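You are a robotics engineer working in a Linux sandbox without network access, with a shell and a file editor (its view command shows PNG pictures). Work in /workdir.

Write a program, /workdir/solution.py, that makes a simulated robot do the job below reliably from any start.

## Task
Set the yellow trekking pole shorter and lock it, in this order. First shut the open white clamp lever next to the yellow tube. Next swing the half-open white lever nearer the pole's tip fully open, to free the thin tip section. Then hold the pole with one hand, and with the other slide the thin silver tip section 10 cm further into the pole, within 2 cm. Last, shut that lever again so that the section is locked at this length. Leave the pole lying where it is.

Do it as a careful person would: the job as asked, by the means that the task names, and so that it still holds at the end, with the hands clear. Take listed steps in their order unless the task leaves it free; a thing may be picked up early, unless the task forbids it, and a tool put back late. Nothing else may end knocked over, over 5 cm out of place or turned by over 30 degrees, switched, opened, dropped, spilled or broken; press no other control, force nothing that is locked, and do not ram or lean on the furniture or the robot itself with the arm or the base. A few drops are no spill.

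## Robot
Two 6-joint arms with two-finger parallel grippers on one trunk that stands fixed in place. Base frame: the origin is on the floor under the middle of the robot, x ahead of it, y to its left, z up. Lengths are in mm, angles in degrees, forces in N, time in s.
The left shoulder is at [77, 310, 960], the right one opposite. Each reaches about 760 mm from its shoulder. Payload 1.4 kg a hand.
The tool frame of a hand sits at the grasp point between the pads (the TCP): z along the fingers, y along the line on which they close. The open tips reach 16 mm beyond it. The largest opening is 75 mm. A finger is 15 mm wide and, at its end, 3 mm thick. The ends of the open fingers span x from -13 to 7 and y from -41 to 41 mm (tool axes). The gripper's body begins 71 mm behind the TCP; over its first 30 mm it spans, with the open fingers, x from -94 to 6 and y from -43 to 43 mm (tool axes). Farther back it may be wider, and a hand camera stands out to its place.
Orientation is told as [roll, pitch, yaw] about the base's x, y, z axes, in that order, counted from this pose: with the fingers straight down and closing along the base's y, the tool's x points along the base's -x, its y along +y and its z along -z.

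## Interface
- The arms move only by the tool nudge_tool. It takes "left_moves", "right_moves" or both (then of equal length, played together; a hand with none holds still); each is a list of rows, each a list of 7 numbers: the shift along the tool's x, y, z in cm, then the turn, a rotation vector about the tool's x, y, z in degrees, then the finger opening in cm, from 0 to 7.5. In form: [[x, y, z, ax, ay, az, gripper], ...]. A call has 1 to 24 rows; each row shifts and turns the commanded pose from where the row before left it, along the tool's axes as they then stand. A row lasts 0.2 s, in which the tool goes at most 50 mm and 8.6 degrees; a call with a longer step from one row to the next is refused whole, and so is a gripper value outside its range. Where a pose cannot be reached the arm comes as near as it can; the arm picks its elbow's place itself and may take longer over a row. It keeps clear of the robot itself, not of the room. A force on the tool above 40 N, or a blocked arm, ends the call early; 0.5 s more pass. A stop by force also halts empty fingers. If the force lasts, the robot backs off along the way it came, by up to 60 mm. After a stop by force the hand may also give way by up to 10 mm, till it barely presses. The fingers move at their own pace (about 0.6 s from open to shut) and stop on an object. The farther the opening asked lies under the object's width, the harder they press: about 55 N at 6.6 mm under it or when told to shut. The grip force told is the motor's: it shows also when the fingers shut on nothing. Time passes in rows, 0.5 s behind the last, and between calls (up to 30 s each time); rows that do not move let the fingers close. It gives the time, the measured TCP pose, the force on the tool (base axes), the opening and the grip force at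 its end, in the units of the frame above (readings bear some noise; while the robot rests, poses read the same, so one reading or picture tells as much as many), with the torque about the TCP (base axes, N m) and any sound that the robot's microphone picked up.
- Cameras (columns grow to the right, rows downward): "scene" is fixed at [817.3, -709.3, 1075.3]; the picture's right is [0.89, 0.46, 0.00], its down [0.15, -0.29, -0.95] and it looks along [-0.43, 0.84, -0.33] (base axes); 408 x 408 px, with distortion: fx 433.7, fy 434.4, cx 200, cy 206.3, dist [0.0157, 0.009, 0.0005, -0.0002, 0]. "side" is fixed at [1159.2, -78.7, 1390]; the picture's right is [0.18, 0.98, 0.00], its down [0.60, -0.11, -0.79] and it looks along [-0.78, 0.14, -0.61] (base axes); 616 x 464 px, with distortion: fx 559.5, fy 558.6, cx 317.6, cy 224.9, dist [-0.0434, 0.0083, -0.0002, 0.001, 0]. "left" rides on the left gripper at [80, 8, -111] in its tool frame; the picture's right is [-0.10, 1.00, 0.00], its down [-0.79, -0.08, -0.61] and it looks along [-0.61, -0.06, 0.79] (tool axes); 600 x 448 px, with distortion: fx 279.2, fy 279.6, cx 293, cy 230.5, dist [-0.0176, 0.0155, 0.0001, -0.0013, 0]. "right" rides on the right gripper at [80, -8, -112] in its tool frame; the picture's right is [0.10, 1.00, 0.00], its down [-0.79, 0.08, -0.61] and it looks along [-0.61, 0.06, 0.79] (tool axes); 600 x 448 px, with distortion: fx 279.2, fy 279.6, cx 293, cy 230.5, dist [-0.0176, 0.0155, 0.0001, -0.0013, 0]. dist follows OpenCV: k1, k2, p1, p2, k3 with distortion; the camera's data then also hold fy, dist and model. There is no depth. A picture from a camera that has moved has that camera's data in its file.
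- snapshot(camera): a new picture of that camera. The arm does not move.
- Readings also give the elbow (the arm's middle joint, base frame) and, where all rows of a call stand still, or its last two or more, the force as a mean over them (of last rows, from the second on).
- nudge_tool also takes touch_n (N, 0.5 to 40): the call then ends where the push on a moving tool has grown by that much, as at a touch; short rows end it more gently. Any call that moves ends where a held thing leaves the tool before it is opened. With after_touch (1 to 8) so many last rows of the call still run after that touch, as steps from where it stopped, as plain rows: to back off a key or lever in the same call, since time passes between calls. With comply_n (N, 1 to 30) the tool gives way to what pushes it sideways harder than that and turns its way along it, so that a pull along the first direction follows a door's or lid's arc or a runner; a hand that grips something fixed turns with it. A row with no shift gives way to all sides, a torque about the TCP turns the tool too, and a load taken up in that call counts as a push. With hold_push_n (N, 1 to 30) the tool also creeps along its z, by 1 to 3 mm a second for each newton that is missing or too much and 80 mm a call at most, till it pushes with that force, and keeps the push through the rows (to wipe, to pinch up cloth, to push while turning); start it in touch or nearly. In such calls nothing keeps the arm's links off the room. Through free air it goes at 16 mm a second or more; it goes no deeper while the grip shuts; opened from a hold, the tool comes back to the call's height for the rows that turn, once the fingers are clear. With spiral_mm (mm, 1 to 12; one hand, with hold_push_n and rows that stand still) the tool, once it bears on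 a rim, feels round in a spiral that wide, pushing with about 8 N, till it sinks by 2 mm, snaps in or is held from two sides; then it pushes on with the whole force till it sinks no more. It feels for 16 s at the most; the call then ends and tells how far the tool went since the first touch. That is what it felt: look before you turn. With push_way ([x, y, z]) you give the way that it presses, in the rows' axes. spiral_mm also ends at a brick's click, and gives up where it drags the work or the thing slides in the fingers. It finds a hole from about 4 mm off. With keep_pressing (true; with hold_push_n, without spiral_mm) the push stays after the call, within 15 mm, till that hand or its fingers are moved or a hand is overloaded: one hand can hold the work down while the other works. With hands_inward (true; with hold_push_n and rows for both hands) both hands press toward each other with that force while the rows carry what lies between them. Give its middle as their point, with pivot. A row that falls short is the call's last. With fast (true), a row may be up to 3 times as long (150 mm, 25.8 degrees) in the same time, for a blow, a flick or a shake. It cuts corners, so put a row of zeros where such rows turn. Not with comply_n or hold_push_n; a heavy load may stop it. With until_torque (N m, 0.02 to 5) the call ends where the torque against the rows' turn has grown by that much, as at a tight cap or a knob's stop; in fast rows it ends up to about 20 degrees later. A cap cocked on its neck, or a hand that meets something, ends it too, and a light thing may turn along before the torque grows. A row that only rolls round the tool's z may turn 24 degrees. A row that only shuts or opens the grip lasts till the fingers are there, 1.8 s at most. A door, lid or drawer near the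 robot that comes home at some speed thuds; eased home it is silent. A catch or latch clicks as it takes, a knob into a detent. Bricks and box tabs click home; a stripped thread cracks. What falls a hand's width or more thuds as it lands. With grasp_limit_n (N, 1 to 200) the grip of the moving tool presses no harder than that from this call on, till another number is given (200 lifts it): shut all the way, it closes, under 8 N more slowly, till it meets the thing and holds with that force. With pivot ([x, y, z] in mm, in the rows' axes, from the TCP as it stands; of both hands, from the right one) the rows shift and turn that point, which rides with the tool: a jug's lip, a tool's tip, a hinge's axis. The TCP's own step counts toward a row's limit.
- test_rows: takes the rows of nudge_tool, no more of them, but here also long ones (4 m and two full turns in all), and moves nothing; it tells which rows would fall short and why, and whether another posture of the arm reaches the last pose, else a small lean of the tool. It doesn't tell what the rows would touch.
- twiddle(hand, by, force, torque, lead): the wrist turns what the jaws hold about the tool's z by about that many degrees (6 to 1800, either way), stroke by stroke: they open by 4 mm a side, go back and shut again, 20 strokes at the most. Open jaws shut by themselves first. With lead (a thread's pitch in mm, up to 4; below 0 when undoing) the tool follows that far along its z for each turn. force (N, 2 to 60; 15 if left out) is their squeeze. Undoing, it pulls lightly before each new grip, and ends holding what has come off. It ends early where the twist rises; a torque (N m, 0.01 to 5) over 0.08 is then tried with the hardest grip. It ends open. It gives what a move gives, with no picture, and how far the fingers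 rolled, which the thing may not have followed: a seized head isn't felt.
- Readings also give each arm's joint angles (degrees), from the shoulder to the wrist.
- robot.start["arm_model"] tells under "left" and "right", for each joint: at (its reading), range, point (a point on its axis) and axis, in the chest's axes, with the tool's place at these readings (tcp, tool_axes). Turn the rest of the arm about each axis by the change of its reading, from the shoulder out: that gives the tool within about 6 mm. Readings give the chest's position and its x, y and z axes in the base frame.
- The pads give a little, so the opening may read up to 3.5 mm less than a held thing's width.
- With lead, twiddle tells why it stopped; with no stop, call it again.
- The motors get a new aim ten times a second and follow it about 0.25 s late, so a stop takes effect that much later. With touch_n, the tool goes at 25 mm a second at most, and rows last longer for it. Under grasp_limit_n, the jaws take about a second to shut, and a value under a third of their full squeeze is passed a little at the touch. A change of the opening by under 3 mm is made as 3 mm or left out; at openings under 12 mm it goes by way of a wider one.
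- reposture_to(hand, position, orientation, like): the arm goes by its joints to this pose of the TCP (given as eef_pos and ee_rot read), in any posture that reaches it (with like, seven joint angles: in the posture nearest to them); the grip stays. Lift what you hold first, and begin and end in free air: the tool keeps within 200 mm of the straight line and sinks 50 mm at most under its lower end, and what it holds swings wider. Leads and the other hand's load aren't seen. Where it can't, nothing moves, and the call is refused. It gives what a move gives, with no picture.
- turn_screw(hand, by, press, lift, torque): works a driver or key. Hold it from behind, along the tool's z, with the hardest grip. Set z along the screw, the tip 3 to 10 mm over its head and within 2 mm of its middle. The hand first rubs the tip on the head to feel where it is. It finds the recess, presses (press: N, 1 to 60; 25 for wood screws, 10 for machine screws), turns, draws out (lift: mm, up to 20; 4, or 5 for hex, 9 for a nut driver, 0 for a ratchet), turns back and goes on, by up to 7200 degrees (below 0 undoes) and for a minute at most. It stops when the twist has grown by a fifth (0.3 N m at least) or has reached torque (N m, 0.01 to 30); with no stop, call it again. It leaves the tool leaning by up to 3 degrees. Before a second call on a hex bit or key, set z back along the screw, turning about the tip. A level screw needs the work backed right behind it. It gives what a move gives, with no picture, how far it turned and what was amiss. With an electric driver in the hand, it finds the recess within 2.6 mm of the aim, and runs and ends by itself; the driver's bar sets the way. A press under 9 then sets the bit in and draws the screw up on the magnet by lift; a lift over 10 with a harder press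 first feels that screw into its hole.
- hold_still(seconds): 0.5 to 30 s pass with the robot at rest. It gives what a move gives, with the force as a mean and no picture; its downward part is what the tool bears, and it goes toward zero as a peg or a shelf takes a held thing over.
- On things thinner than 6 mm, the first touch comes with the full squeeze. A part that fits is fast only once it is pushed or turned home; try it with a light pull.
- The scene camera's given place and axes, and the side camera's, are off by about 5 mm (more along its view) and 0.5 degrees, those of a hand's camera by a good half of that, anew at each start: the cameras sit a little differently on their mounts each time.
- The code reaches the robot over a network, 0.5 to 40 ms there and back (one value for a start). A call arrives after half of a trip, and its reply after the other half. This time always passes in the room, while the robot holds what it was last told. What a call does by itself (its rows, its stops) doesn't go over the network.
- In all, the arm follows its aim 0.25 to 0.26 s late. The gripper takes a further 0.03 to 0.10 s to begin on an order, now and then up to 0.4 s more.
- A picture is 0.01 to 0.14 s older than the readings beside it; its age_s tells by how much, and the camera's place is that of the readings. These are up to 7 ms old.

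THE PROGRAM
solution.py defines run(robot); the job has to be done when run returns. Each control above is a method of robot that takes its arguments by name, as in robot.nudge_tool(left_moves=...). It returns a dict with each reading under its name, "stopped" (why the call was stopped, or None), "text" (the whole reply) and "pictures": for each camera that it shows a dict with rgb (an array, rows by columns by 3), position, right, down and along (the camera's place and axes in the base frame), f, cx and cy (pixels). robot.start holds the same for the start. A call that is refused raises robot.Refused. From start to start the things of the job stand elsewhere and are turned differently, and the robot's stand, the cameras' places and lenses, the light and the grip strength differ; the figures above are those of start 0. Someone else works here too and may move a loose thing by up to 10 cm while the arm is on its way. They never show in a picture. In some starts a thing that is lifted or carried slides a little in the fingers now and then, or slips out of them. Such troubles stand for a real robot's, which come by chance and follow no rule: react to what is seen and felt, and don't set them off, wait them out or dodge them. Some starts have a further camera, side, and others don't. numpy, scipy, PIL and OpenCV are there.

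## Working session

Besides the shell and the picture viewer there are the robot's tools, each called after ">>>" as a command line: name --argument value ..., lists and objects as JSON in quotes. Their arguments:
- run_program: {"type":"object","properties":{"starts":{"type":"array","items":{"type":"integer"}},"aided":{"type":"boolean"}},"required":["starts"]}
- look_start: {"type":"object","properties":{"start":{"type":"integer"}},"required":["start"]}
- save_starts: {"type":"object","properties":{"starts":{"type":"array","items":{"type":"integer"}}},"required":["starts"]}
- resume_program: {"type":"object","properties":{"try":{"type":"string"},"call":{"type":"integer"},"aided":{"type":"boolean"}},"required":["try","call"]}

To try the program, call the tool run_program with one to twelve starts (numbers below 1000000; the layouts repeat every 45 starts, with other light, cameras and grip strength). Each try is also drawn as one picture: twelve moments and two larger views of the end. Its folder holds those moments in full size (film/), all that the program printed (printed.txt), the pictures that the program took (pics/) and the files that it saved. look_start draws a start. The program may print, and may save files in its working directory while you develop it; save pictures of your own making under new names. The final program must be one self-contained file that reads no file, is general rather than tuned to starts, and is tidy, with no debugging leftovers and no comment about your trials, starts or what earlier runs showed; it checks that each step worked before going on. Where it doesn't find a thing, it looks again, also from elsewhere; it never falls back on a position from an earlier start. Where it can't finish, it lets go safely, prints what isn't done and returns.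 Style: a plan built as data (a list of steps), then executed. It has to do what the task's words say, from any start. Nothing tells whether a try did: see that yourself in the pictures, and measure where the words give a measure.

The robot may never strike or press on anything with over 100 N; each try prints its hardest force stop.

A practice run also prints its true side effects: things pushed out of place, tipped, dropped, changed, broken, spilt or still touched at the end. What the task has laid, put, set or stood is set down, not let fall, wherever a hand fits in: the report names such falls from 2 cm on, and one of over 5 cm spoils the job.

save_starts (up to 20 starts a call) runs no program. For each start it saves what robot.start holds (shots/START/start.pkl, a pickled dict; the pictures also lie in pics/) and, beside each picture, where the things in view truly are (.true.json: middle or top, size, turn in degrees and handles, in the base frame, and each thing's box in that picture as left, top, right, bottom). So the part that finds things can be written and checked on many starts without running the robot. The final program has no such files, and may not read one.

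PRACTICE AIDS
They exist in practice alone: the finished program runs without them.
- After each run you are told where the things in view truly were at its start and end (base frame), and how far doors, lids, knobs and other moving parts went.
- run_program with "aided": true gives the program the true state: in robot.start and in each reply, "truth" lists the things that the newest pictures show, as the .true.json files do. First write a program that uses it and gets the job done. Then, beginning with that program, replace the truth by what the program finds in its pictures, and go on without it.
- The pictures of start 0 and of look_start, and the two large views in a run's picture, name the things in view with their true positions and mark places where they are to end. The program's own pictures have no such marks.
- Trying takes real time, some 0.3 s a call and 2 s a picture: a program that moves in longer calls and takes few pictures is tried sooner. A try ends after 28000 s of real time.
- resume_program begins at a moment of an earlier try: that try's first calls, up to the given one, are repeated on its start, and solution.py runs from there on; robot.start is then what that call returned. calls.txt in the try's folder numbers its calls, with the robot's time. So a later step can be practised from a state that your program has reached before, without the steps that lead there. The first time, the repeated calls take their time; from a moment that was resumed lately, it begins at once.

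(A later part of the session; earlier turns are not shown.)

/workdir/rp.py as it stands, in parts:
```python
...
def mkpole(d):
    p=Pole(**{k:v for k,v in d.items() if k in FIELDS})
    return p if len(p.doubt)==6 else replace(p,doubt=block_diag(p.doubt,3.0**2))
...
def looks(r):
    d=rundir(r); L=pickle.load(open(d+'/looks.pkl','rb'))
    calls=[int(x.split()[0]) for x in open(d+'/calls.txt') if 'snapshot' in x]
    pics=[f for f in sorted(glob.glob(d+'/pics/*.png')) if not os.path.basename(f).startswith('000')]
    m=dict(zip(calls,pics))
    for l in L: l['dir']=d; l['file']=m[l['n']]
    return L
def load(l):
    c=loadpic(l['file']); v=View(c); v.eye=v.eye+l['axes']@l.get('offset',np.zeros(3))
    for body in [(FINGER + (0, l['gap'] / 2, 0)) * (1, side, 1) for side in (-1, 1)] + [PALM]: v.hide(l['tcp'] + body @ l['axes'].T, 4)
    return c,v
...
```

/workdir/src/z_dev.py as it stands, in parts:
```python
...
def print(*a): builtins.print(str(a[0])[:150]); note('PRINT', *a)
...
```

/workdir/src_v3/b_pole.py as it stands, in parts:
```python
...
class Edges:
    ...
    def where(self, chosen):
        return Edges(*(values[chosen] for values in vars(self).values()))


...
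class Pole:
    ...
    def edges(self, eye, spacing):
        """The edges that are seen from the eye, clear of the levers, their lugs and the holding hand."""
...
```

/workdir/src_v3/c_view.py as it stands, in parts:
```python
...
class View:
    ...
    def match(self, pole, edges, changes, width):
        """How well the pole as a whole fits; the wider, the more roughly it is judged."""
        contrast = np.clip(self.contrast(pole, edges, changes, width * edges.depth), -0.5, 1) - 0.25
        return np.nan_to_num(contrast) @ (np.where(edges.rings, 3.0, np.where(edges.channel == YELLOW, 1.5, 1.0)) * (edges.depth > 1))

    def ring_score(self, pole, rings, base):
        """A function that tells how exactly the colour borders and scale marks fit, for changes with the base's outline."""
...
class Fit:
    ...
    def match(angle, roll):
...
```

```bash
cd /workdir; awk '/== open/{f=1} /== slide/{f=0} f' runs/020_start62/log.txt | cut -c1-165; echo ---- 69; grep -B22 -A1 "slid off" runs/020_start69/log.txt | cut -c1-165
```

```text
== open the lower lever 99
  100 l to -51.1 44.2 79.8 | at -51.0 44.4 79.7 | F -0.8 -2.3 -0.1 | o -248.3 4.3 3.3 | dq 0.2 -0.2 0.2 -0.1 0.7 0.3
  101 l to -51.0 44.4 95.0 | at -50.0 47.4 93.7 | F 0.7 -0.3 -2.1 | o -248.3 4.3 3.3 | dq 0.1 -0.2 -0.6 0.4 0.7 0.1
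   STANCE 147.0 c 2.9 x -0.9 -0.0 0.4 z -0.4 0.1 -0.9
  102 l to 147.0 -10.0 105.0 | at 149.0 -7.6 102.9 | F -2.6 2.0 0.8 | o -248.3 4.4 3.3 | dq -0.0 0.6 -0.5 0.4 -0.5 0.0
103 l LOOK m=37 sh=0.71 ch -39.0 -7.6 12.1 0.5 -2.6 -1.1 sd 15.9 20.0 18.5 4.1 4.1 2.1 skew -1.4 -3.0 -2.2 [-0 60 200 100] 
   STANCE 147.0 c 7.1 x 0.9 -0.1 0.4 z 0.4 0.2 -0.9
  105 l to 197.0 -24.0 68.7 | at 194.5 -24.9 67.8 | F 0.7 -4.5 -3.0 | o -248.4 4.6 3.2 | dq 0.1 -0.4 -0.1 0.1 0.6 -0.4
106 l LOOK m=28 sh=0.79 ch 8.3 7.8 -4.9 -0.1 1.0 0.3 sd 11.4 16.4 15.9 3.6 3.6 1.8 skew -1.5 -2.1 -1.9 [-0 60 200 100] 
   LEVER 1 90.00 -1.64 0.09 [-0 60 200 100] view 0.3 -0.3 0.9
  107 l fingers 8 -> 8.6
  108 l to 147.0 25.0 60.0 | at 147.3 23.9 61.6 | F 0.8 -2.6 -0.0 | o -248.5 4.7 3.2 | dq -0.2 -0.5 0.2 -0.4 -0.3 -0.1
  109 l to 147.0 25.0 25.0 | at 147.9 26.7 23.5 | F -0.4 -0.9 2.7 | o -248.5 4.8 3.2 | dq -0.3 0.3 0.1 -0.0 -0.3 -0.3
  110 l to 147.0 4.0 25.0 | at 147.1 4.7 25.7 | F -0.9 1.8 1.0 | o -248.5 4.8 3.2 | dq -0.2 0.4 -0.3 0.1 0.2 -0.5
  111 l to 147.0 -10.0 30.0 | at 146.5 -10.2 30.6 | F -0.0 -0.9 -1.4 | o -248.5 4.8 3.2 | dq -0.2 0.4 -0.2 0.1 0.3 -0.2
  112 l to 147.0 -22.0 31.0 | at 145.7 -21.7 31.2 | F 0.3 3.0 1.3 | o -248.6 4.8 3.2 | dq -0.4 0.5 -0.4 0.3 0.4 -0.2
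   OPEN -1.3 -21.7 31.2 0.9 -0.1 0.4 [-0 60 200 100]
   OPEN -3.3 -63.2 33.1 [-0 60 200 100]
  116 l to 147.0 -4.0 36.0 | at 146.2 -5.3 37.3 | F 0.9 1.2 -0.6 | o -248.6 4.8 3.2 | dq -0.2 -0.6 0.2 0.3 -0.3 -0.1
  117 l to 147.0 0.0 60.0 | at 146.8 -0.6 61.4 | F 0.7 -1.8 -3.2 | o -248.5 4.9 3.2 | dq -0.1 -0.4 -0.1 0.5 -0.4 0.0
  118 l to 197.0 -24.0 68.7 | at 195.5 -23.8 70.5 | F -1.1 2.4 0.6 | o -248.5 4.9 3.2 | dq -0.3 0.2 -0.4 -0.1 0.7 -0.5
  119 l fingers 75 -> 74.8
120 l LOOK m=24 sh=0.74 ch 0.5 0.0 -0.6 0.3 -0.1 0.2 sd 3.9 5.2 8.6 1.0 1.8 2.1 skew -1.6 -2.2 -2.1 [-0 60 200 100] 
   LEVER 1 85.00 -1.48 0.09 [-0 60 200 100] view 0.3 -0.3 0.9
  121 l to 77.0 -48.0 68.7 | at 78.7 -49.0 67.5 | F -0.2 -1.3 -0.7 | o -248.8 4.8 3.4 | dq -0.0 0.4 -0.3 0.2 -0.3 0.4
122 l LOOK m=19 sh=0.36 ch 2.4 2.0 -0.0 -0.0 0.2 -0.0 sd 6.7 7.3 8.4 1.2 1.6 2.4 skew -1.8 -2.0 -2.2 [-0 60 200 100] 
   LEVER 1 110.00 1.62 0.00 [-0 60 200 100] view -0.2 -0.4 0.9
---- 69
171 l LOOK m=17 sh=0.80 ch -1.9 0.4 -1.7 0.2 -0.1 0.2 sd 4.8 5.6 5.3 1.2 1.3 1.8 skew 1.4 -2.9 -0.3 [-0 39 107 100] 
   STANCE 147.0 c 3.5 x 1.0 -0.2 0.2 z 0.0 -0.6 -0.8
  172 l to 209.0 12.0 83.8 | at 209.4 11.2 83.3 | F -0.5 -8.7 -1.1 | o -225.7 3.1 12.4 | dq -0.3 -1.2 1.0 -0.7 -0.6 -0.8
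173 l LOOK m=48 sh=0.72 ch 1.5 -0.3 0.4 -0.1 -0.0 0.2 sd 3.3 4.8 4.8 0.9 1.1 1.7 skew 1.4 -3.1 -0.4 [-0 39 107 100] 
   LEVER 1 65.00 1.64 0.00 [-0 39 107 100] view 0.6 0.3 0.8
  174 l fingers 8 -> 7.4
  175 l to 147.0 -1.0 52.0 | at 147.3 -0.3 56.1 | F 1.1 8.7 1.4 | o -225.9 3.2 12.4 | dq 0.0 0.9 -0.6 0.5 0.1 -0.1
  176 l to 147.0 -1.0 42.0 | at 148.1 0.6 40.7 | F 1.8 7.8 0.8 | o -225.8 3.2 12.4 | dq 0.1 0.9 -0.7 -0.5 0.1 0.0
  177 l to 147.0 -1.0 39.0 | at 146.9 -3.2 41.7 | F 0.9 3.9 2.2 | o -225.8 3.2 12.4 | dq 0.2 0.9 -0.2 -0.7 0.2 0.1
  178 l to 147.0 -1.0 36.0 | at 147.1 -3.2 39.3 | F 0.5 2.2 1.2 | o -225.9 3.2 12.4 | dq 0.2 1.0 -0.2 -0.7 0.2 0.1
  179 l to 147.0 -1.0 33.0 | at 146.7 -1.5 33.1 | F 2.3 10.4 1.8 | o -225.9 3.2 12.4 | dq 0.2 0.8 -0.2 -1.0 0.3 0.1
  180 l to 147.0 -1.0 30.0 | at 146.8 -1.8 30.1 | F 1.1 6.7 2.7 | o -225.9 3.2 12.4 | dq 0.2 0.6 0.1 -1.3 0.3 0.1
  181 l to 147.0 -1.0 27.0 | at 145.9 -3.5 29.1 | F 2.4 10.1 3.1 | o -225.8 3.2 12.4 | dq 0.1 0.7 0.3 -1.1 0.2 0.1
  182 l to 147.0 -1.0 24.0 | at 145.8 -5.2 28.4 | F 1.0 5.4 2.9 | o -225.9 3.2 12.4 | dq 0.1 0.7 0.5 -0.9 0.1 0.1
  183 l to 147.0 -1.0 21.0 | at 145.8 -6.8 27.0 | F 0.3 5.8 2.4 | o -225.8 3.2 12.4 | dq 0.1 0.7 0.7 -0.9 0.1 0.0
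  184 l to 147.0 -1.0 18.0 | at 145.5 -8.2 25.7 | F 1.1 5.4 2.3 | o -225.9 3.2 12.4 | dq 0.1 0.8 0.7 -0.5 0.0 0.1
   FELT 3.0 1.3 0.3 2.7 8.9 11.9 12.9 13.6 15.0 16.3
   PRESS -1.5 -8.2 25.7 [-0 39 107 100]
   PRESS -1.7 -8.1 24.9 [-0 39 107 100]
   PRESS -2.0 -7.7 23.8 [-0 39 107 100]
   PRESS -1.6 -8.8 21.5 [-0 39 107 100]
   PRESS -2.1 -10.8 21.6 [-0 31 107 100]
PRINT Could not shut the lower lever: the fingertips slid off the lever
  194 l to 142.7 -5.3 37.5 | at 143.1 -6.3 39.1 | F 0.1 2.0 -0.2 | o -225.8 3.3 12.4 | dq 0.1 -0.2 -0.7 -0.3 -0.0 -0.3
```

```bash
cd /workdir && echo ---- 71; awk '/== shut the upper/{f++} f==1' runs/020_start71/log.txt | cut -c1-150 | sed 's/| o [^|]*//' | head -75
```

```text
---- 71
== shut the upper lever 22
   STANCE 0.0 c 20.2 x 0.0 0.7 -0.7 z -0.7 -0.5 -0.4
  23 r to 0.0 -10.0 105.0 | at 0.2 -11.4 106.0 | F 0.7 -0.8 2.2 | dq 0.0 1.7 -1.6 1.1 -0.6 -0.3
24 r LOOK m=15 sh=0.88 ch 6.2 3.2 -2.6 0.0 0.6 -0.0 sd 15.3 15.7 14.3 3.3 3.3 0.6 skew -0.2 0.6 0.0 [110 60 200 100] 
   STANCE 0.0 c 17.6 x 0.0 0.7 -0.7 z -0.7 -0.5 -0.4
  25 r to 2.0 0.0 80.9 | at 4.1 2.0 77.8 | F -4.0 6.4 -0.4 | dq 0.0 -0.9 2.5 -2.4 -0.4 0.8
26 r LOOK m=48 sh=0.54 ch 1.9 -0.7 -1.9 -0.1 0.4 0.0 sd 2.7 3.2 2.8 2.2 2.3 1.6 skew -0.9 0.7 -0.0 [110 60 200 100] 
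   LEVER 0 60.00 0.23 0.29 [110 60 200 100] view 0.5 0.8 0.4
  27 r fingers 8 -> 8.1
  28 r to 0.0 -50.0 56.0 | at 1.2 -53.0 56.9 | F -5.3 9.4 -3.4 | dq 0.4 -1.3 1.2 -1.4 0.6 0.9
  !! 29 clock: 50.4 left_eef_pos: [152.0, 487.3, 731.9] left_ee_rot: [18.4, 4.6, 109.8] left_force: [-1.5, -0.8, 19.8] left_wrist_torque: [0.03, -0.07
  29 r to 0.0 -50.0 30.0 | at -0.3 -52.1 56.1 | F 1.2 -1.5 0.9 | dq 0.0 0.0 0.0 0.0 0.0 0.0
  !! 30 clock: 51.1 left_eef_pos: [152.0, 487.3, 731.9] left_ee_rot: [18.4, 4.6, 109.8] left_force: [-1.1, -0.4, 20.3] left_wrist_torque: [0.01, -0.09
  30 r to 0.0 -50.0 30.0 | at -0.3 -52.1 56.2 | F 0.4 1.5 0.5 | dq 0.0 0.0 0.0 0.0 0.0 0.0
PRINT Could not shut the upper lever: the right hand is kept from its place
  31 r to 8.2 -44.9 70.1 | at 8.2 -45.0 70.1 | F -0.1 1.7 0.2 | dq 0.0 -0.1 0.3 -0.4 0.0 0.1
  32 r to 8.2 -45.0 95.0 | at 10.9 -47.2 88.6 | F -0.9 0.6 -1.8 | dq 0.0 -1.1 -0.6 0.1 -0.0 0.2
  33 r fingers 75 -> 74.8
  34 l to -225.3 6.4 12.7 | at -224.1 5.6 14.9 | F 1.9 -1.7 -0.1 | dq -0.2 -0.2 -0.2 -0.8 0.7 -0.2
  35 l fingers 43 -> 42.6
  36 l to -225.3 6.4 12.7 | at -225.8 5.3 10.8 | F -0.5 -0.8 -4.6 | dq 0.1 -0.6 -0.6 0.6 -0.0 0.1
  37 l to -228.4 14.5 95.0 | at -228.7 14.6 92.9 | F 0.8 -0.2 -3.6 | dq -0.2 -0.6 -0.6 0.6 0.1 -0.3
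  38 l fingers 75 -> 74.5
47 l LOOK m=55 sh=0.79 ch 3.8 -12.3 -6.1 -0.5 0.3 0.0 sd 14.9 19.0 18.3 3.3 3.3 1.0 skew 0.6 0.2 0.6 [110 60 200 100] 
  48 l to -220.0 0.0 0.0 | at -218.4 0.4 -0.4 | F 1.2 -4.5 2.8 | dq -0.7 1.5 -1.0 -0.7 1.1 0.4
49 l LOOK m=49 sh=0.87 ch -0.6 -0.5 -0.9 -0.3 -0.1 0.0 sd 7.4 7.0 14.5 1.1 2.9 1.8 skew 0.7 0.1 0.7 [110 60 200 100] 
  50 l fingers 42 -> 41.5
  51 l to -220.0 0.0 0.0 | at -219.5 0.7 0.3 | F -0.0 0.5 2.8 | dq -1.0 1.7 -0.7 -0.6 1.2 -0.4
52 l LOOK m=42 sh=0.79 ch -0.9 -0.2 0.5 0.1 -0.2 0.0 sd 5.6 5.2 11.5 1.1 2.8 2.3 skew 0.3 0.1 0.6 [110 60 200 100] 
  53 l to -220.0 0.0 0.0 | at -220.1 0.7 -0.6 | F 0.8 -0.3 1.0 | dq -1.3 1.6 -0.6 -0.5 1.0 -0.7
  54 l to -219.5 -1.5 -4.7 | at -220.9 -2.0 -5.8 | F 0.7 0.3 2.1 | dq -1.1 1.3 -0.4 -0.4 0.6 -0.5
  55 l to -219.0 -3.1 -9.5 | at -220.5 -3.8 -9.0 | F 0.5 0.5 2.2 | dq -0.9 1.6 -0.4 -0.7 0.7 -0.3
  56 l to -218.4 -4.6 -14.2 | at -220.7 -4.0 -11.0 | F -0.3 1.3 5.0 | dq -1.0 2.0 -0.0 -1.5 0.7 -0.4
  57 l to -217.9 -6.1 -18.9 | at -221.1 -3.9 -11.5 | F -0.3 1.8 9.0 | dq -0.9 2.8 0.2 -2.3 1.1 -0.1
  58 l to -217.4 -7.7 -23.6 | at -221.4 -3.4 -12.2 | F 1.0 0.2 14.1 | dq -0.9 3.4 0.6 -3.3 1.5 0.1
   FELT 5.0 0.4 6.0 9.6 11.5 12.0 12.5
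   TOUCH 7.5 0.1 -0.3 -0.9 1.0 0.0 0.1
  59 l to -220.0 0.0 0.0 | at -221.2 0.3 -0.2 | F 0.1 -0.9 -4.3 | dq -0.6 0.2 -0.8 0.0 0.9 0.3
  60 l to -220.0 0.0 0.0 | at -221.2 -0.5 -0.3 | F -0.9 -0.7 2.2 | dq -0.8 1.2 -0.1 -0.7 0.7 0.2
   GRIP -1.2 -0.5 -0.3 0.1 -0.3 -0.9
  61 l fingers 0 -> 18.6
   GRIPPED -0.9 -0.3 -0.9 18.6
```

```bash
cd /workdir && grep -E "LOOK|STANCE|==" runs/020_start62/log.txt | cut -c1-140 | head -32; python rp.py 020_start62:96,98,103,106,120,122
```

```text
== take hold of the pole 0
6 r LOOK m=50 sh=0.63 ch 24.8 -3.4 -0.5 -0.2 -2.3 0.0 sd 15.2 20.2 19.3 3.3 3.3 0.6 skew 0.1 -1.7 0.1 [110 60 200 100] 
8 r LOOK m=54 sh=0.66 ch 0.3 0.6 1.9 -0.2 0.5 0.0 sd 6.3 6.6 6.6 0.9 1.2 1.6 skew 0.4 -1.4 0.2 [110 60 200 100] 
13 r LOOK m=38 sh=0.66 ch -0.6 2.4 -1.8 0.1 0.2 0.0 sd 4.4 4.8 4.7 0.8 1.0 2.2 skew 1.2 -1.1 0.1 [110 60 200 100] 
== shut the upper lever 27
   STANCE 0.0 c 0.1 x 0.0 1.0 0.1 z 0.0 0.1 -1.0
29 l LOOK m=66 sh=0.90 ch -5.8 14.3 0.0 2.0 0.1 -0.0 sd 15.8 16.2 14.5 3.3 3.3 0.6 skew -1.0 0.0 -1.6 [110 60 200 100] 
   STANCE 0.0 c 0.1 x 0.0 1.0 0.1 z 0.1 0.1 -1.0
31 l LOOK m=60 sh=0.82 ch 4.9 -2.7 1.3 0.2 0.7 0.0 sd 3.9 4.3 4.5 1.0 1.2 1.6 skew -1.8 0.4 -1.3 [110 60 200 100] 
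   STANCE 0.0 c 0.9 x -0.5 0.9 -0.1 z 0.1 -0.1 -1.0
42 l LOOK m=85 sh=0.79 ch -2.8 0.9 -4.3 -0.1 -1.3 -0.5 sd 7.6 7.7 6.7 2.1 2.2 2.2 skew -2.3 -0.8 -1.2 [39 60 200 100] 
   STANCE 0.0 c 0.9 x -0.5 0.9 -0.1 z 0.1 -0.1 -1.0
44 l LOOK m=73 sh=0.70 ch -0.8 -1.2 -0.2 -0.2 0.1 -0.0 sd 3.0 3.5 3.3 0.8 0.9 2.0 skew -2.7 -0.6 -1.1 [39 60 200 100] 
73 l LOOK m=63 sh=0.69 ch 0.4 -0.0 0.7 -0.1 0.2 0.1 sd 3.5 3.4 3.6 0.8 0.8 1.9 skew -2.7 -0.5 -1.0 [-0 60 200 100] 
75 l LOOK m=40 sh=0.55 ch 2.0 0.0 0.6 -0.3 0.5 0.0 sd 5.4 5.2 6.0 1.0 1.0 1.9 skew -2.6 -0.2 -1.0 [-0 60 200 100] 
97 l LOOK m=62 sh=0.65 ch -1.6 -0.4 -2.6 0.1 0.0 -0.0 sd 5.7 5.4 5.9 1.0 1.1 2.0 skew -2.2 -0.2 -1.1 [-0 60 200 100] 
99 l LOOK m=38 sh=0.55 ch 2.1 -0.2 0.9 -0.1 0.3 -0.1 sd 5.6 5.3 6.0 1.0 1.1 1.9 skew -2.1 -0.0 -1.2 [-0 60 200 100] 
== open the lower lever 99
   STANCE 147.0 c 2.9 x -0.9 -0.0 0.4 z -0.4 0.1 -0.9
103 l LOOK m=37 sh=0.71 ch -39.0 -7.6 12.1 0.5 -2.6 -1.1 sd 15.9 20.0 18.5 4.1 4.1 2.1 skew -1.4 -3.0 -2.2 [-0 60 200 100] 
   STANCE 147.0 c 7.1 x 0.9 -0.1 0.4 z 0.4 0.2 -0.9
106 l LOOK m=28 sh=0.79 ch 8.3 7.8 -4.9 -0.1 1.0 0.3 sd 11.4 16.4 15.9 3.6 3.6 1.8 skew -1.5 -2.1 -1.9 [-0 60 200 100] 
120 l LOOK m=24 sh=0.74 ch 0.5 0.0 -0.6 0.3 -0.1 0.2 sd 3.9 5.2 8.6 1.0 1.8 2.1 skew -1.6 -2.2 -2.1 [-0 60 200 100] 
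122 l LOOK m=19 sh=0.36 ch 2.4 2.0 -0.0 -0.0 0.2 -0.0 sd 6.7 7.3 8.4 1.2 1.6 2.4 skew -1.8 -2.0 -2.2 [-0 60 200 100] 
== slide the tip section in 122
   STANCE 220.0 c 0.0 x -1.0 0.0 0.0 z 0.0 0.0 -1.0
125 l LOOK m=48 sh=0.83 ch 9.3 -7.2 -1.0 -0.4 -0.9 1.4 sd 18.1 22.5 20.6 4.1 4.2 2.5 skew -0.5 -2.7 -2.0 [-0 60 200 100] 
127 l LOOK m=30 sh=1.00 ch -0.3 -4.4 7.5 0.1 -0.6 -0.3 sd 8.7 13.4 15.5 1.4 1.7 3.6 skew -1.4 -3.5 -2.3 [-0 60 200 100] 
129 l LOOK m=34 sh=1.00 ch -0.5 0.5 1.8 -0.2 -0.3 -0.0 sd 5.8 7.7 10.2 1.0 1.6 3.6 skew -1.6 -3.7 -2.2 [-0 60 200 100] 
132 l LOOK m=25 sh=0.98 ch -0.3 0.5 0.8 -0.1 -0.1 -0.1 sd 4.4 5.4 8.0 0.9 1.4 3.9 skew -1.6 -3.7 -2.1 [-0 60 200 100] 
164 l LOOK m=36 sh=0.74 ch -16.0 1.9 1.6 -0.3 -0.2 17.5 sd 22.6 26.2 25.8 4.2 4.4 8.2 skew -1.6 -3.6 -2.2 [-0 60 102 100] LOOSE
166 l LOOK m=31 sh=0.80 ch 15.3 0.1 -6.2 0.2 1.1 -0.5 sd 7.7 8.7 17.6 1.2 2.8 2.2 skew -1.7 -2.1 -3.3 [-0 60 102 100] 
```

View /workdir/v/m1.png

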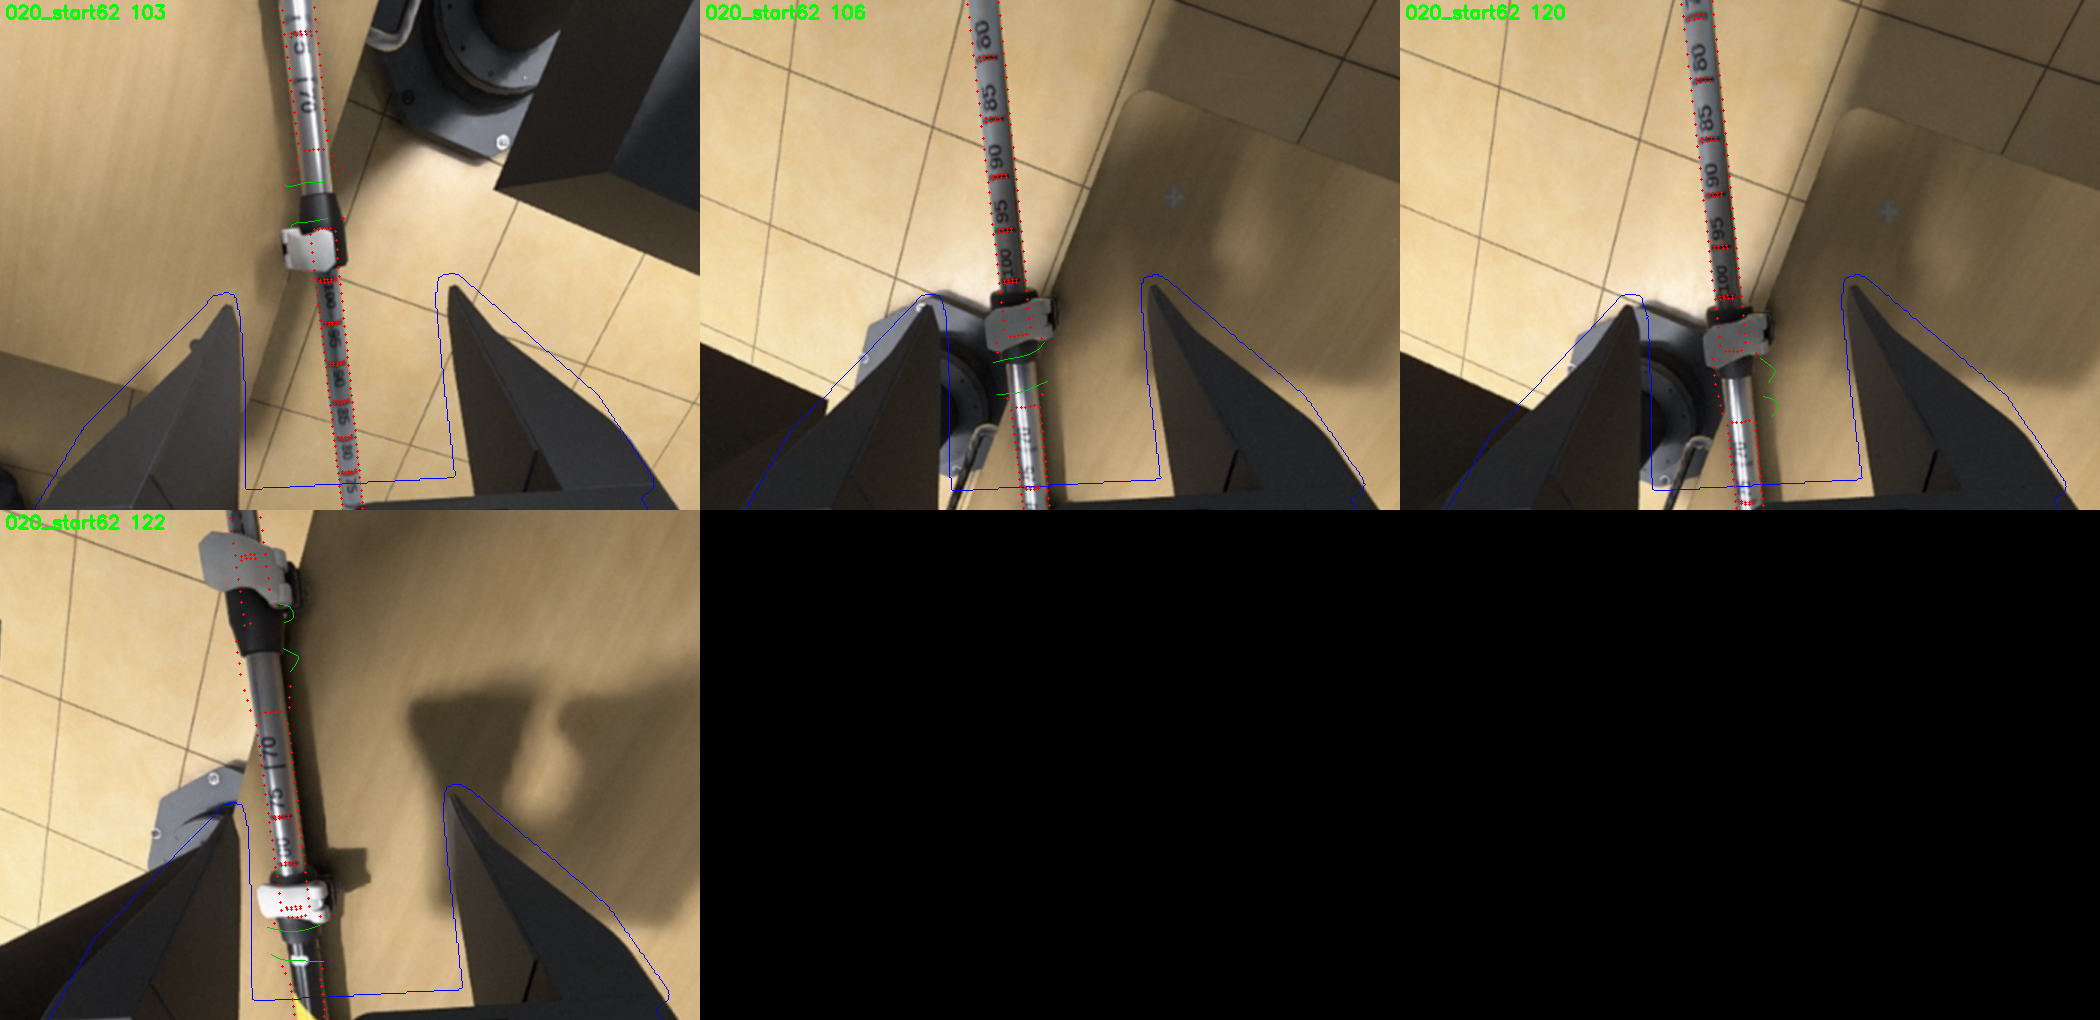

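```bash
cd /workdir && cat v/t19.txt | cut -c1-120 | head -70; cat > t20.py <<'EOF'
from rp import *
r,ns=sys.argv[1].split(':')
for l in looks(r):
    if str(l['n']) not in ns.split(','): continue
    c,v=load(l); P=mkpole(l['fit'])
    e=P.edges(v.eye,5.0); e=e.where(e.sharpness>0); R=e.where(e.rings)
    print(l['n'],'silver',P.silver)
    for name,sel in (('all',R.depth>0),('marks tip',(R.depth<1)&(R.points[:,0]>160)),('marks mid',(R.depth<1)&(R.points[:,0]<160)),('rings',R.depth>1)):
        if not sel.any(): continue
        sc=v.ring_score(P,R.where(sel),np.zeros(6)); d=np.arange(-10,45,2.5)
        print(f'{name:10}',np.round(sc(np.outer(d,np.eye(6)[0]))).astype(int))
    print('match     ',np.round(v.match(P,P.edges(v.eye,12.0),np.outer(d,np.eye(6)[0]),0.6)).astype(int), np.unique(np.round(R.points[R.depth>1,0])))
EOF
python t20.py 020_start62:103,106,122
```

```text
019_start27 6 True ok m=51 sh=0.92 y=76 [ 0.85  1.    5.   35.  ]
     [68  0] err [25  0 24] m=48 sh=0.78 y=52 [ 0.94  1.    5.   30.  ] WRONG
     [-44   0] err [-14   0 -10] m=53 sh=0.91 y=80 [ 0.8  1.   5.  37. ] 
     [-24  58] err [-8  0 -8] m=52 sh=0.91 y=77 [ 0.82  1.    5.   35.  ] 
     [-60  38] err [-67   1   4] m=13 sh=0.51 y=49 [ 0.44  0.05 10.   42.  ] WRONG
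019_start27 8 True ok m=51 sh=0.86 y=70 [ 0.92  1.    5.   35.  ]
     [84  0] err [86  0  0] m=16 sh=0.65 y=36 [ 0.48  0.24  5.   19.  ] WRONG
     [-56   0] err [-18  -1 -12] m=53 sh=0.87 y=79 [ 0.89  1.    5.   37.  ] WRONG
     [-21  61] err [-19  74   1] m=-7 sh=0.05 y=2 [-0. nan  0. 19.] WRONG
     [-40  28] err [-13  -1  -9] m=53 sh=0.90 y=79 [ 0.9  1.   5.  37. ] 
019_start27 11 True ok m=30 sh=0.81 y=64 [ 0.82  1.    1.   30.  ]
     [84  0] err [86  0 -1] m=20 sh=0.66 y=36 [ 0.57  0.77  5.   19.  ] WRONG
     [-67   0] err [-29  -2 -17] m=40 sh=0.70 y=64 [ 0.81  1.    5.   37.  ] WRONG
     [ 80 -20] err [86  0  0] m=21 sh=0.66 y=36 [ 0.57  0.78  5.   19.  ] WRONG
     [-8 45] err [-4  0 -2] m=34 sh=0.86 y=68 [ 0.83  1.    2.   32.  ] 
019_start27 22 False ok m=33 sh=0.47 y=18 [ 0.86  0.66 10.   10.  ]
     [69  0] err [ 54 -14  -3] m=1 sh=0.09 y=0 [ 0.17  0.48 10.   13.  ] WRONG
     [-76   0] err [-36 -18 -24] m=41 sh=0.27 y=9 [ 0.83  0.81 10.   13.  ] WRONG
     [-72 -62] err [-59 -41 -43] m=30 sh=0.34 y=11 [ 0.62  0.57 15.   12.  ] WRONG
     [-64 -12] err [-25 -19 -22] m=42 sh=0.42 y=10 [ 0.88  0.87 10.   11.  ] WRONG
019_start47 6 True ok m=58 sh=0.78 y=80 [ 0.86  0.85 10.   42.  ]
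     [77  0] err [ 54   0 -16] m=44 sh=0.79 y=80 [ 0.7  0.5 10.  42. ] WRONG
     [-74   0] err [-57   0  -5] m=15 sh=0.55 y=53 [ 0.44  0.14  5.   33.  ] WRONG
     [ 36 -58] err [-1  0  9] m=64 sh=0.81 y=75 [ 0.97  1.   10.   42.  ] 
     [  1 -45] err [0 0 1] m=59 sh=0.80 y=81 [ 0.87  0.88 10.   42.  ] 
019_start47 8 True ok m=53 sh=0.80 y=80 [ 0.88  0.83  9.   41.  ]
     [79  0] err [79  0 -1] m=22 sh=0.73 y=61 [5.5e-01 3.0e-02 5.0e+00 3.1e+01] WRONG
     [-47   0] err [ 0  0 -1] m=53 sh=0.75 y=76 [ 0.92  0.96  7.   39.  ] 
     [15 38] err [ 0  0 -3] m=51 sh=0.77 y=82 [ 0.82  0.74 10.   42.  ] 
     [ 59 -70] err [ 59 -71   2] m=-8 sh=0.02 y=1 [ 0.01  0.02  5.   10.  ] WRONG
019_start47 11 True ok m=46 sh=0.83 y=73 [ 0.97  1.    5.   35.  ]
     [53  0] err [ 0  0 -3] m=49 sh=0.84 y=76 [ 0.97  1.    5.   37.  ] 
     [-77   0] err [-77   0   1] m=21 sh=0.62 y=45 [ 0.54  0.79  5.   29.  ] WRONG
     [ 27 -46] err [ 0  0 -2] m=48 sh=0.84 y=75 [ 0.98  1.    5.   36.  ] 
     [-56 -67] err [-55 -87   0] m=-9 sh=0.02 y=1 [ 0. nan  0. 23.] WRONG
019_start47 22 False ok m=47 sh=0.74 y=0 [ 0.85  0.79 15.    0.  ]
     [45  0] err [-1 -2  4] m=43 sh=0.44 y=0 [ 0.81  0.7  15.    0.  ] 
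     [-93   0] err [-83   5   8] m=15 sh=0.42 y=0 [ 0.63  0.18 10.    0.  ] WRONG
     [-31 -20] err [ 1 -3 -1] m=28 sh=0.34 y=0 [ 0.68  0.65 11.    0.  ] 
     [ 78 -43] err [ 0 -1 -1] m=48 sh=0.72 y=0 [ 0.85  0.78 15.    0.  ] 
019_start61 6 True ok m=53 sh=0.92 y=79 [ 0.82  1.    5.   37.  ]
     [78  0] err [70  0  0] m=24 sh=0.73 y=47 [ 0.53  0.37  5.   25.  ] WRONG
     [-85   0] err [-78   1  15] m=7 sh=0.27 y=27 [ 0.33  0.16 10.   42.  ] WRONG
     [ 19 -34] err [17  0 19] m=48 sh=0.45 y=39 [ 0.84  0.95  5.   33.  ] WRONG
     [30 51] err [22 -3 22] m=51 sh=0.73 y=49 [ 0.9  1.   5.  33. ] WRONG
019_start61 8 True ok m=50 sh=0.91 y=76 [ 0.89  1.    5.   35.  ]
     [80  0] err [56  0 -1] m=28 sh=0.74 y=50 [ 0.61  0.54  5.   25.  ] WRONG
     [-61   0] err [-17   0 -11] m=53 sh=0.93 y=81 [ 0.86  1.    5.   37.  ] WRONG
     [-5 62] err [-1 72  4] m=-7 sh=0.03 y=2 [ 0. nan  0. 20.] WRONG
     [-40 -44] err [-21  -4 -17] m=55 sh=0.25 y=17 [ 0.9  1.   5.  37. ] WRONG
019_start61 11 True ok m=30 sh=0.85 y=69 [ 0.84   nan  0.   30.  ]
     [78  0] err [77  0  0] m=25 sh=0.71 y=42 [ 0.6  0.9  5.  22. ] WRONG
     [-91   0] err [-91   0  -2] m=12 sh=0.50 y=37 [ 0.42  0.27  5.   27.  ] WRONG
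     [ 21 -53] err [3 0 1] m=30 sh=0.86 y=68 [ 0.85   nan  0.   30.  ] 
     [33 94] err [ 35 101  -1] m=-13 sh=0.03 y=2 [1.0e-02 2.0e-02 5.0e+00 2.6e+01] WRONG
019_start61 25 False ok m=53 sh=0.74 y=8 [ 0.86  0.66 18.   13.  ]
     [52  0] err [0 1 3] m=54 sh=0.65 y=8 [ 0.85  0.65 19.   13.  ] 
     [-52   0] err [-55   5  11] m=-13 sh=0.15 y=0 [ 0.17  0.06 20.    7.  ] WRONG
     [-14 -41] err [ 0 -1 -3] m=51 sh=0.76 y=8 [ 0.87  0.68 16.   13.  ] 
     [-69  37] err [-97  44  12] m=1 sh=0.07 y=0 [0.14 0.56 8.   0.  ] WRONG
019_start63 7 True ok m=46 sh=0.84 y=80 [ 0.82  0.98  5.   37.  ]
     [73  0] err [43  1 -9] m=21 sh=0.69 y=73 [ 0.49  0.11 10.   42.  ] WRONG
     [-82   0] err [-74  -1   7] m=11 sh=0.59 y=46 [ 0.46 -0.12 10.   27.  ] WRONG
     [-56  19] err [-57   0  -2] m=14 sh=0.61 y=57 [ 0.47 -0.09 10.   29.  ] WRONG
     [15 51] err [ 7  0 -4] m=45 sh=0.84 y=80 [ 0.8   0.99  5.   37.  ] 
019_start63 9 True ok m=46 sh=0.83 y=72 [ 0.92  1.    5.   37.  ]
     [55  0] err [ 31   2 -18] m=37 sh=0.79 y=77 [ 0.7   0.43 10.   42.  ] WRONG
     [-98   0] err [-97   1  -6] m=2 sh=0.38 y=30 [ 0.3  -0.08 10.   21.  ] WRONG
     [ 22 -82] err [ 19  -2 -13] m=37 sh=0.43 y=41 [ 0.68  0.74  9.   41.  ] WRONG
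     [ 69 -39] err [94  0  6] m=0 sh=0.54 y=40 [ 0.22 -0.15  5.   29.  ] WRONG
103 silver 201.48878578397782
all        [-13 -12  -9 -13  14 -11  -6  -4 -10 -11 -12 -15 -10 -21  -2 -17  -7  -7
 -10 -15 -20 -18]
marks tip  [ -8  -9  -7 -14   5 -14  -8  -5  -4  -6  -6  -8  -6 -11   4 -12  -6  -4
  -3  -5  -6  -6]
marks mid  [-1 -1 -2 -2  1 -3  0  1 -2 -2 -3 -4  0 -5  0 -4  0 -1 -4 -3 -4 -5]
rings      [ -4  -1   0   3   8   6   2   0  -3  -3  -3  -4  -4  -5  -5  -1  -1  -1
  -3  -7 -10  -7]
match      [25 32 36 36 37 37 37 35 31 24 27 26 26 28 28 29 21 14 19 23 18 18] [-79. -76. -73. -71. -68.  13. 120. 160. 361.]
106 silver 201.74482806895546
all        [-14  -6  -1  -8  22 -20   2  -2  -5  -9 -20 -14  -4  -4  29 -14   5  -4
 -11 -12 -17  -8]
marks tip  [ -9  -6  -7 -13  20 -20   4   1  -1  -3  -9  -6  -5 -11  17 -16   3   2
   0  -3  -9  -4]
marks mid  [ 0  0  0  0  0 -1 -1 -1 -1 -1 -1 -1 -1 -2  0 -3 -2 -2 -1 -1 -3 -2]
rings      [ -5   0   5   5   2   1  -1  -2  -3  -5  -9  -7   2   9  12   5   3  -3
 -10  -8  -5  -2]
match      [ 8  7  8 24 28 29 10  8 10 13 14 19 21 24 23 20 28 26 19 13 12  3] [-81. -78. -76. -73. -70.  13. 120. 160. 362.]
122 silver 201.9307524688679
all        [ -9  -3  -6   0   9  -4  -4  -4  -9 -10 -11 -13 -11  -1  14   2  -1  -1
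  -7  -7  -3  -3]
marks tip  [-3 -2 -1 -1 -1 -1 -1 -1  0 -1 -1 -1  0  0  0  0  0  0  0  0  0  0]
marks mid  [-1  0 -6 -5  3 -6 -2 -2 -4 -3 -2 -1 -5 -6  5 -8 -3  0 -4 -4 -2 -4]
rings      [ -5  -2   2   7   7   3   0  -2  -5  -6  -8 -11  -7   4   9  10   3  -1
  -3  -3  -1   1]
match      [15 13 15 17 19 20 22  2  0  3  5  6 20 17 18 13 23 33 33  9 10  9] [-82. -79. -76. -74. -71.  13. 120. 160. 362.]
```

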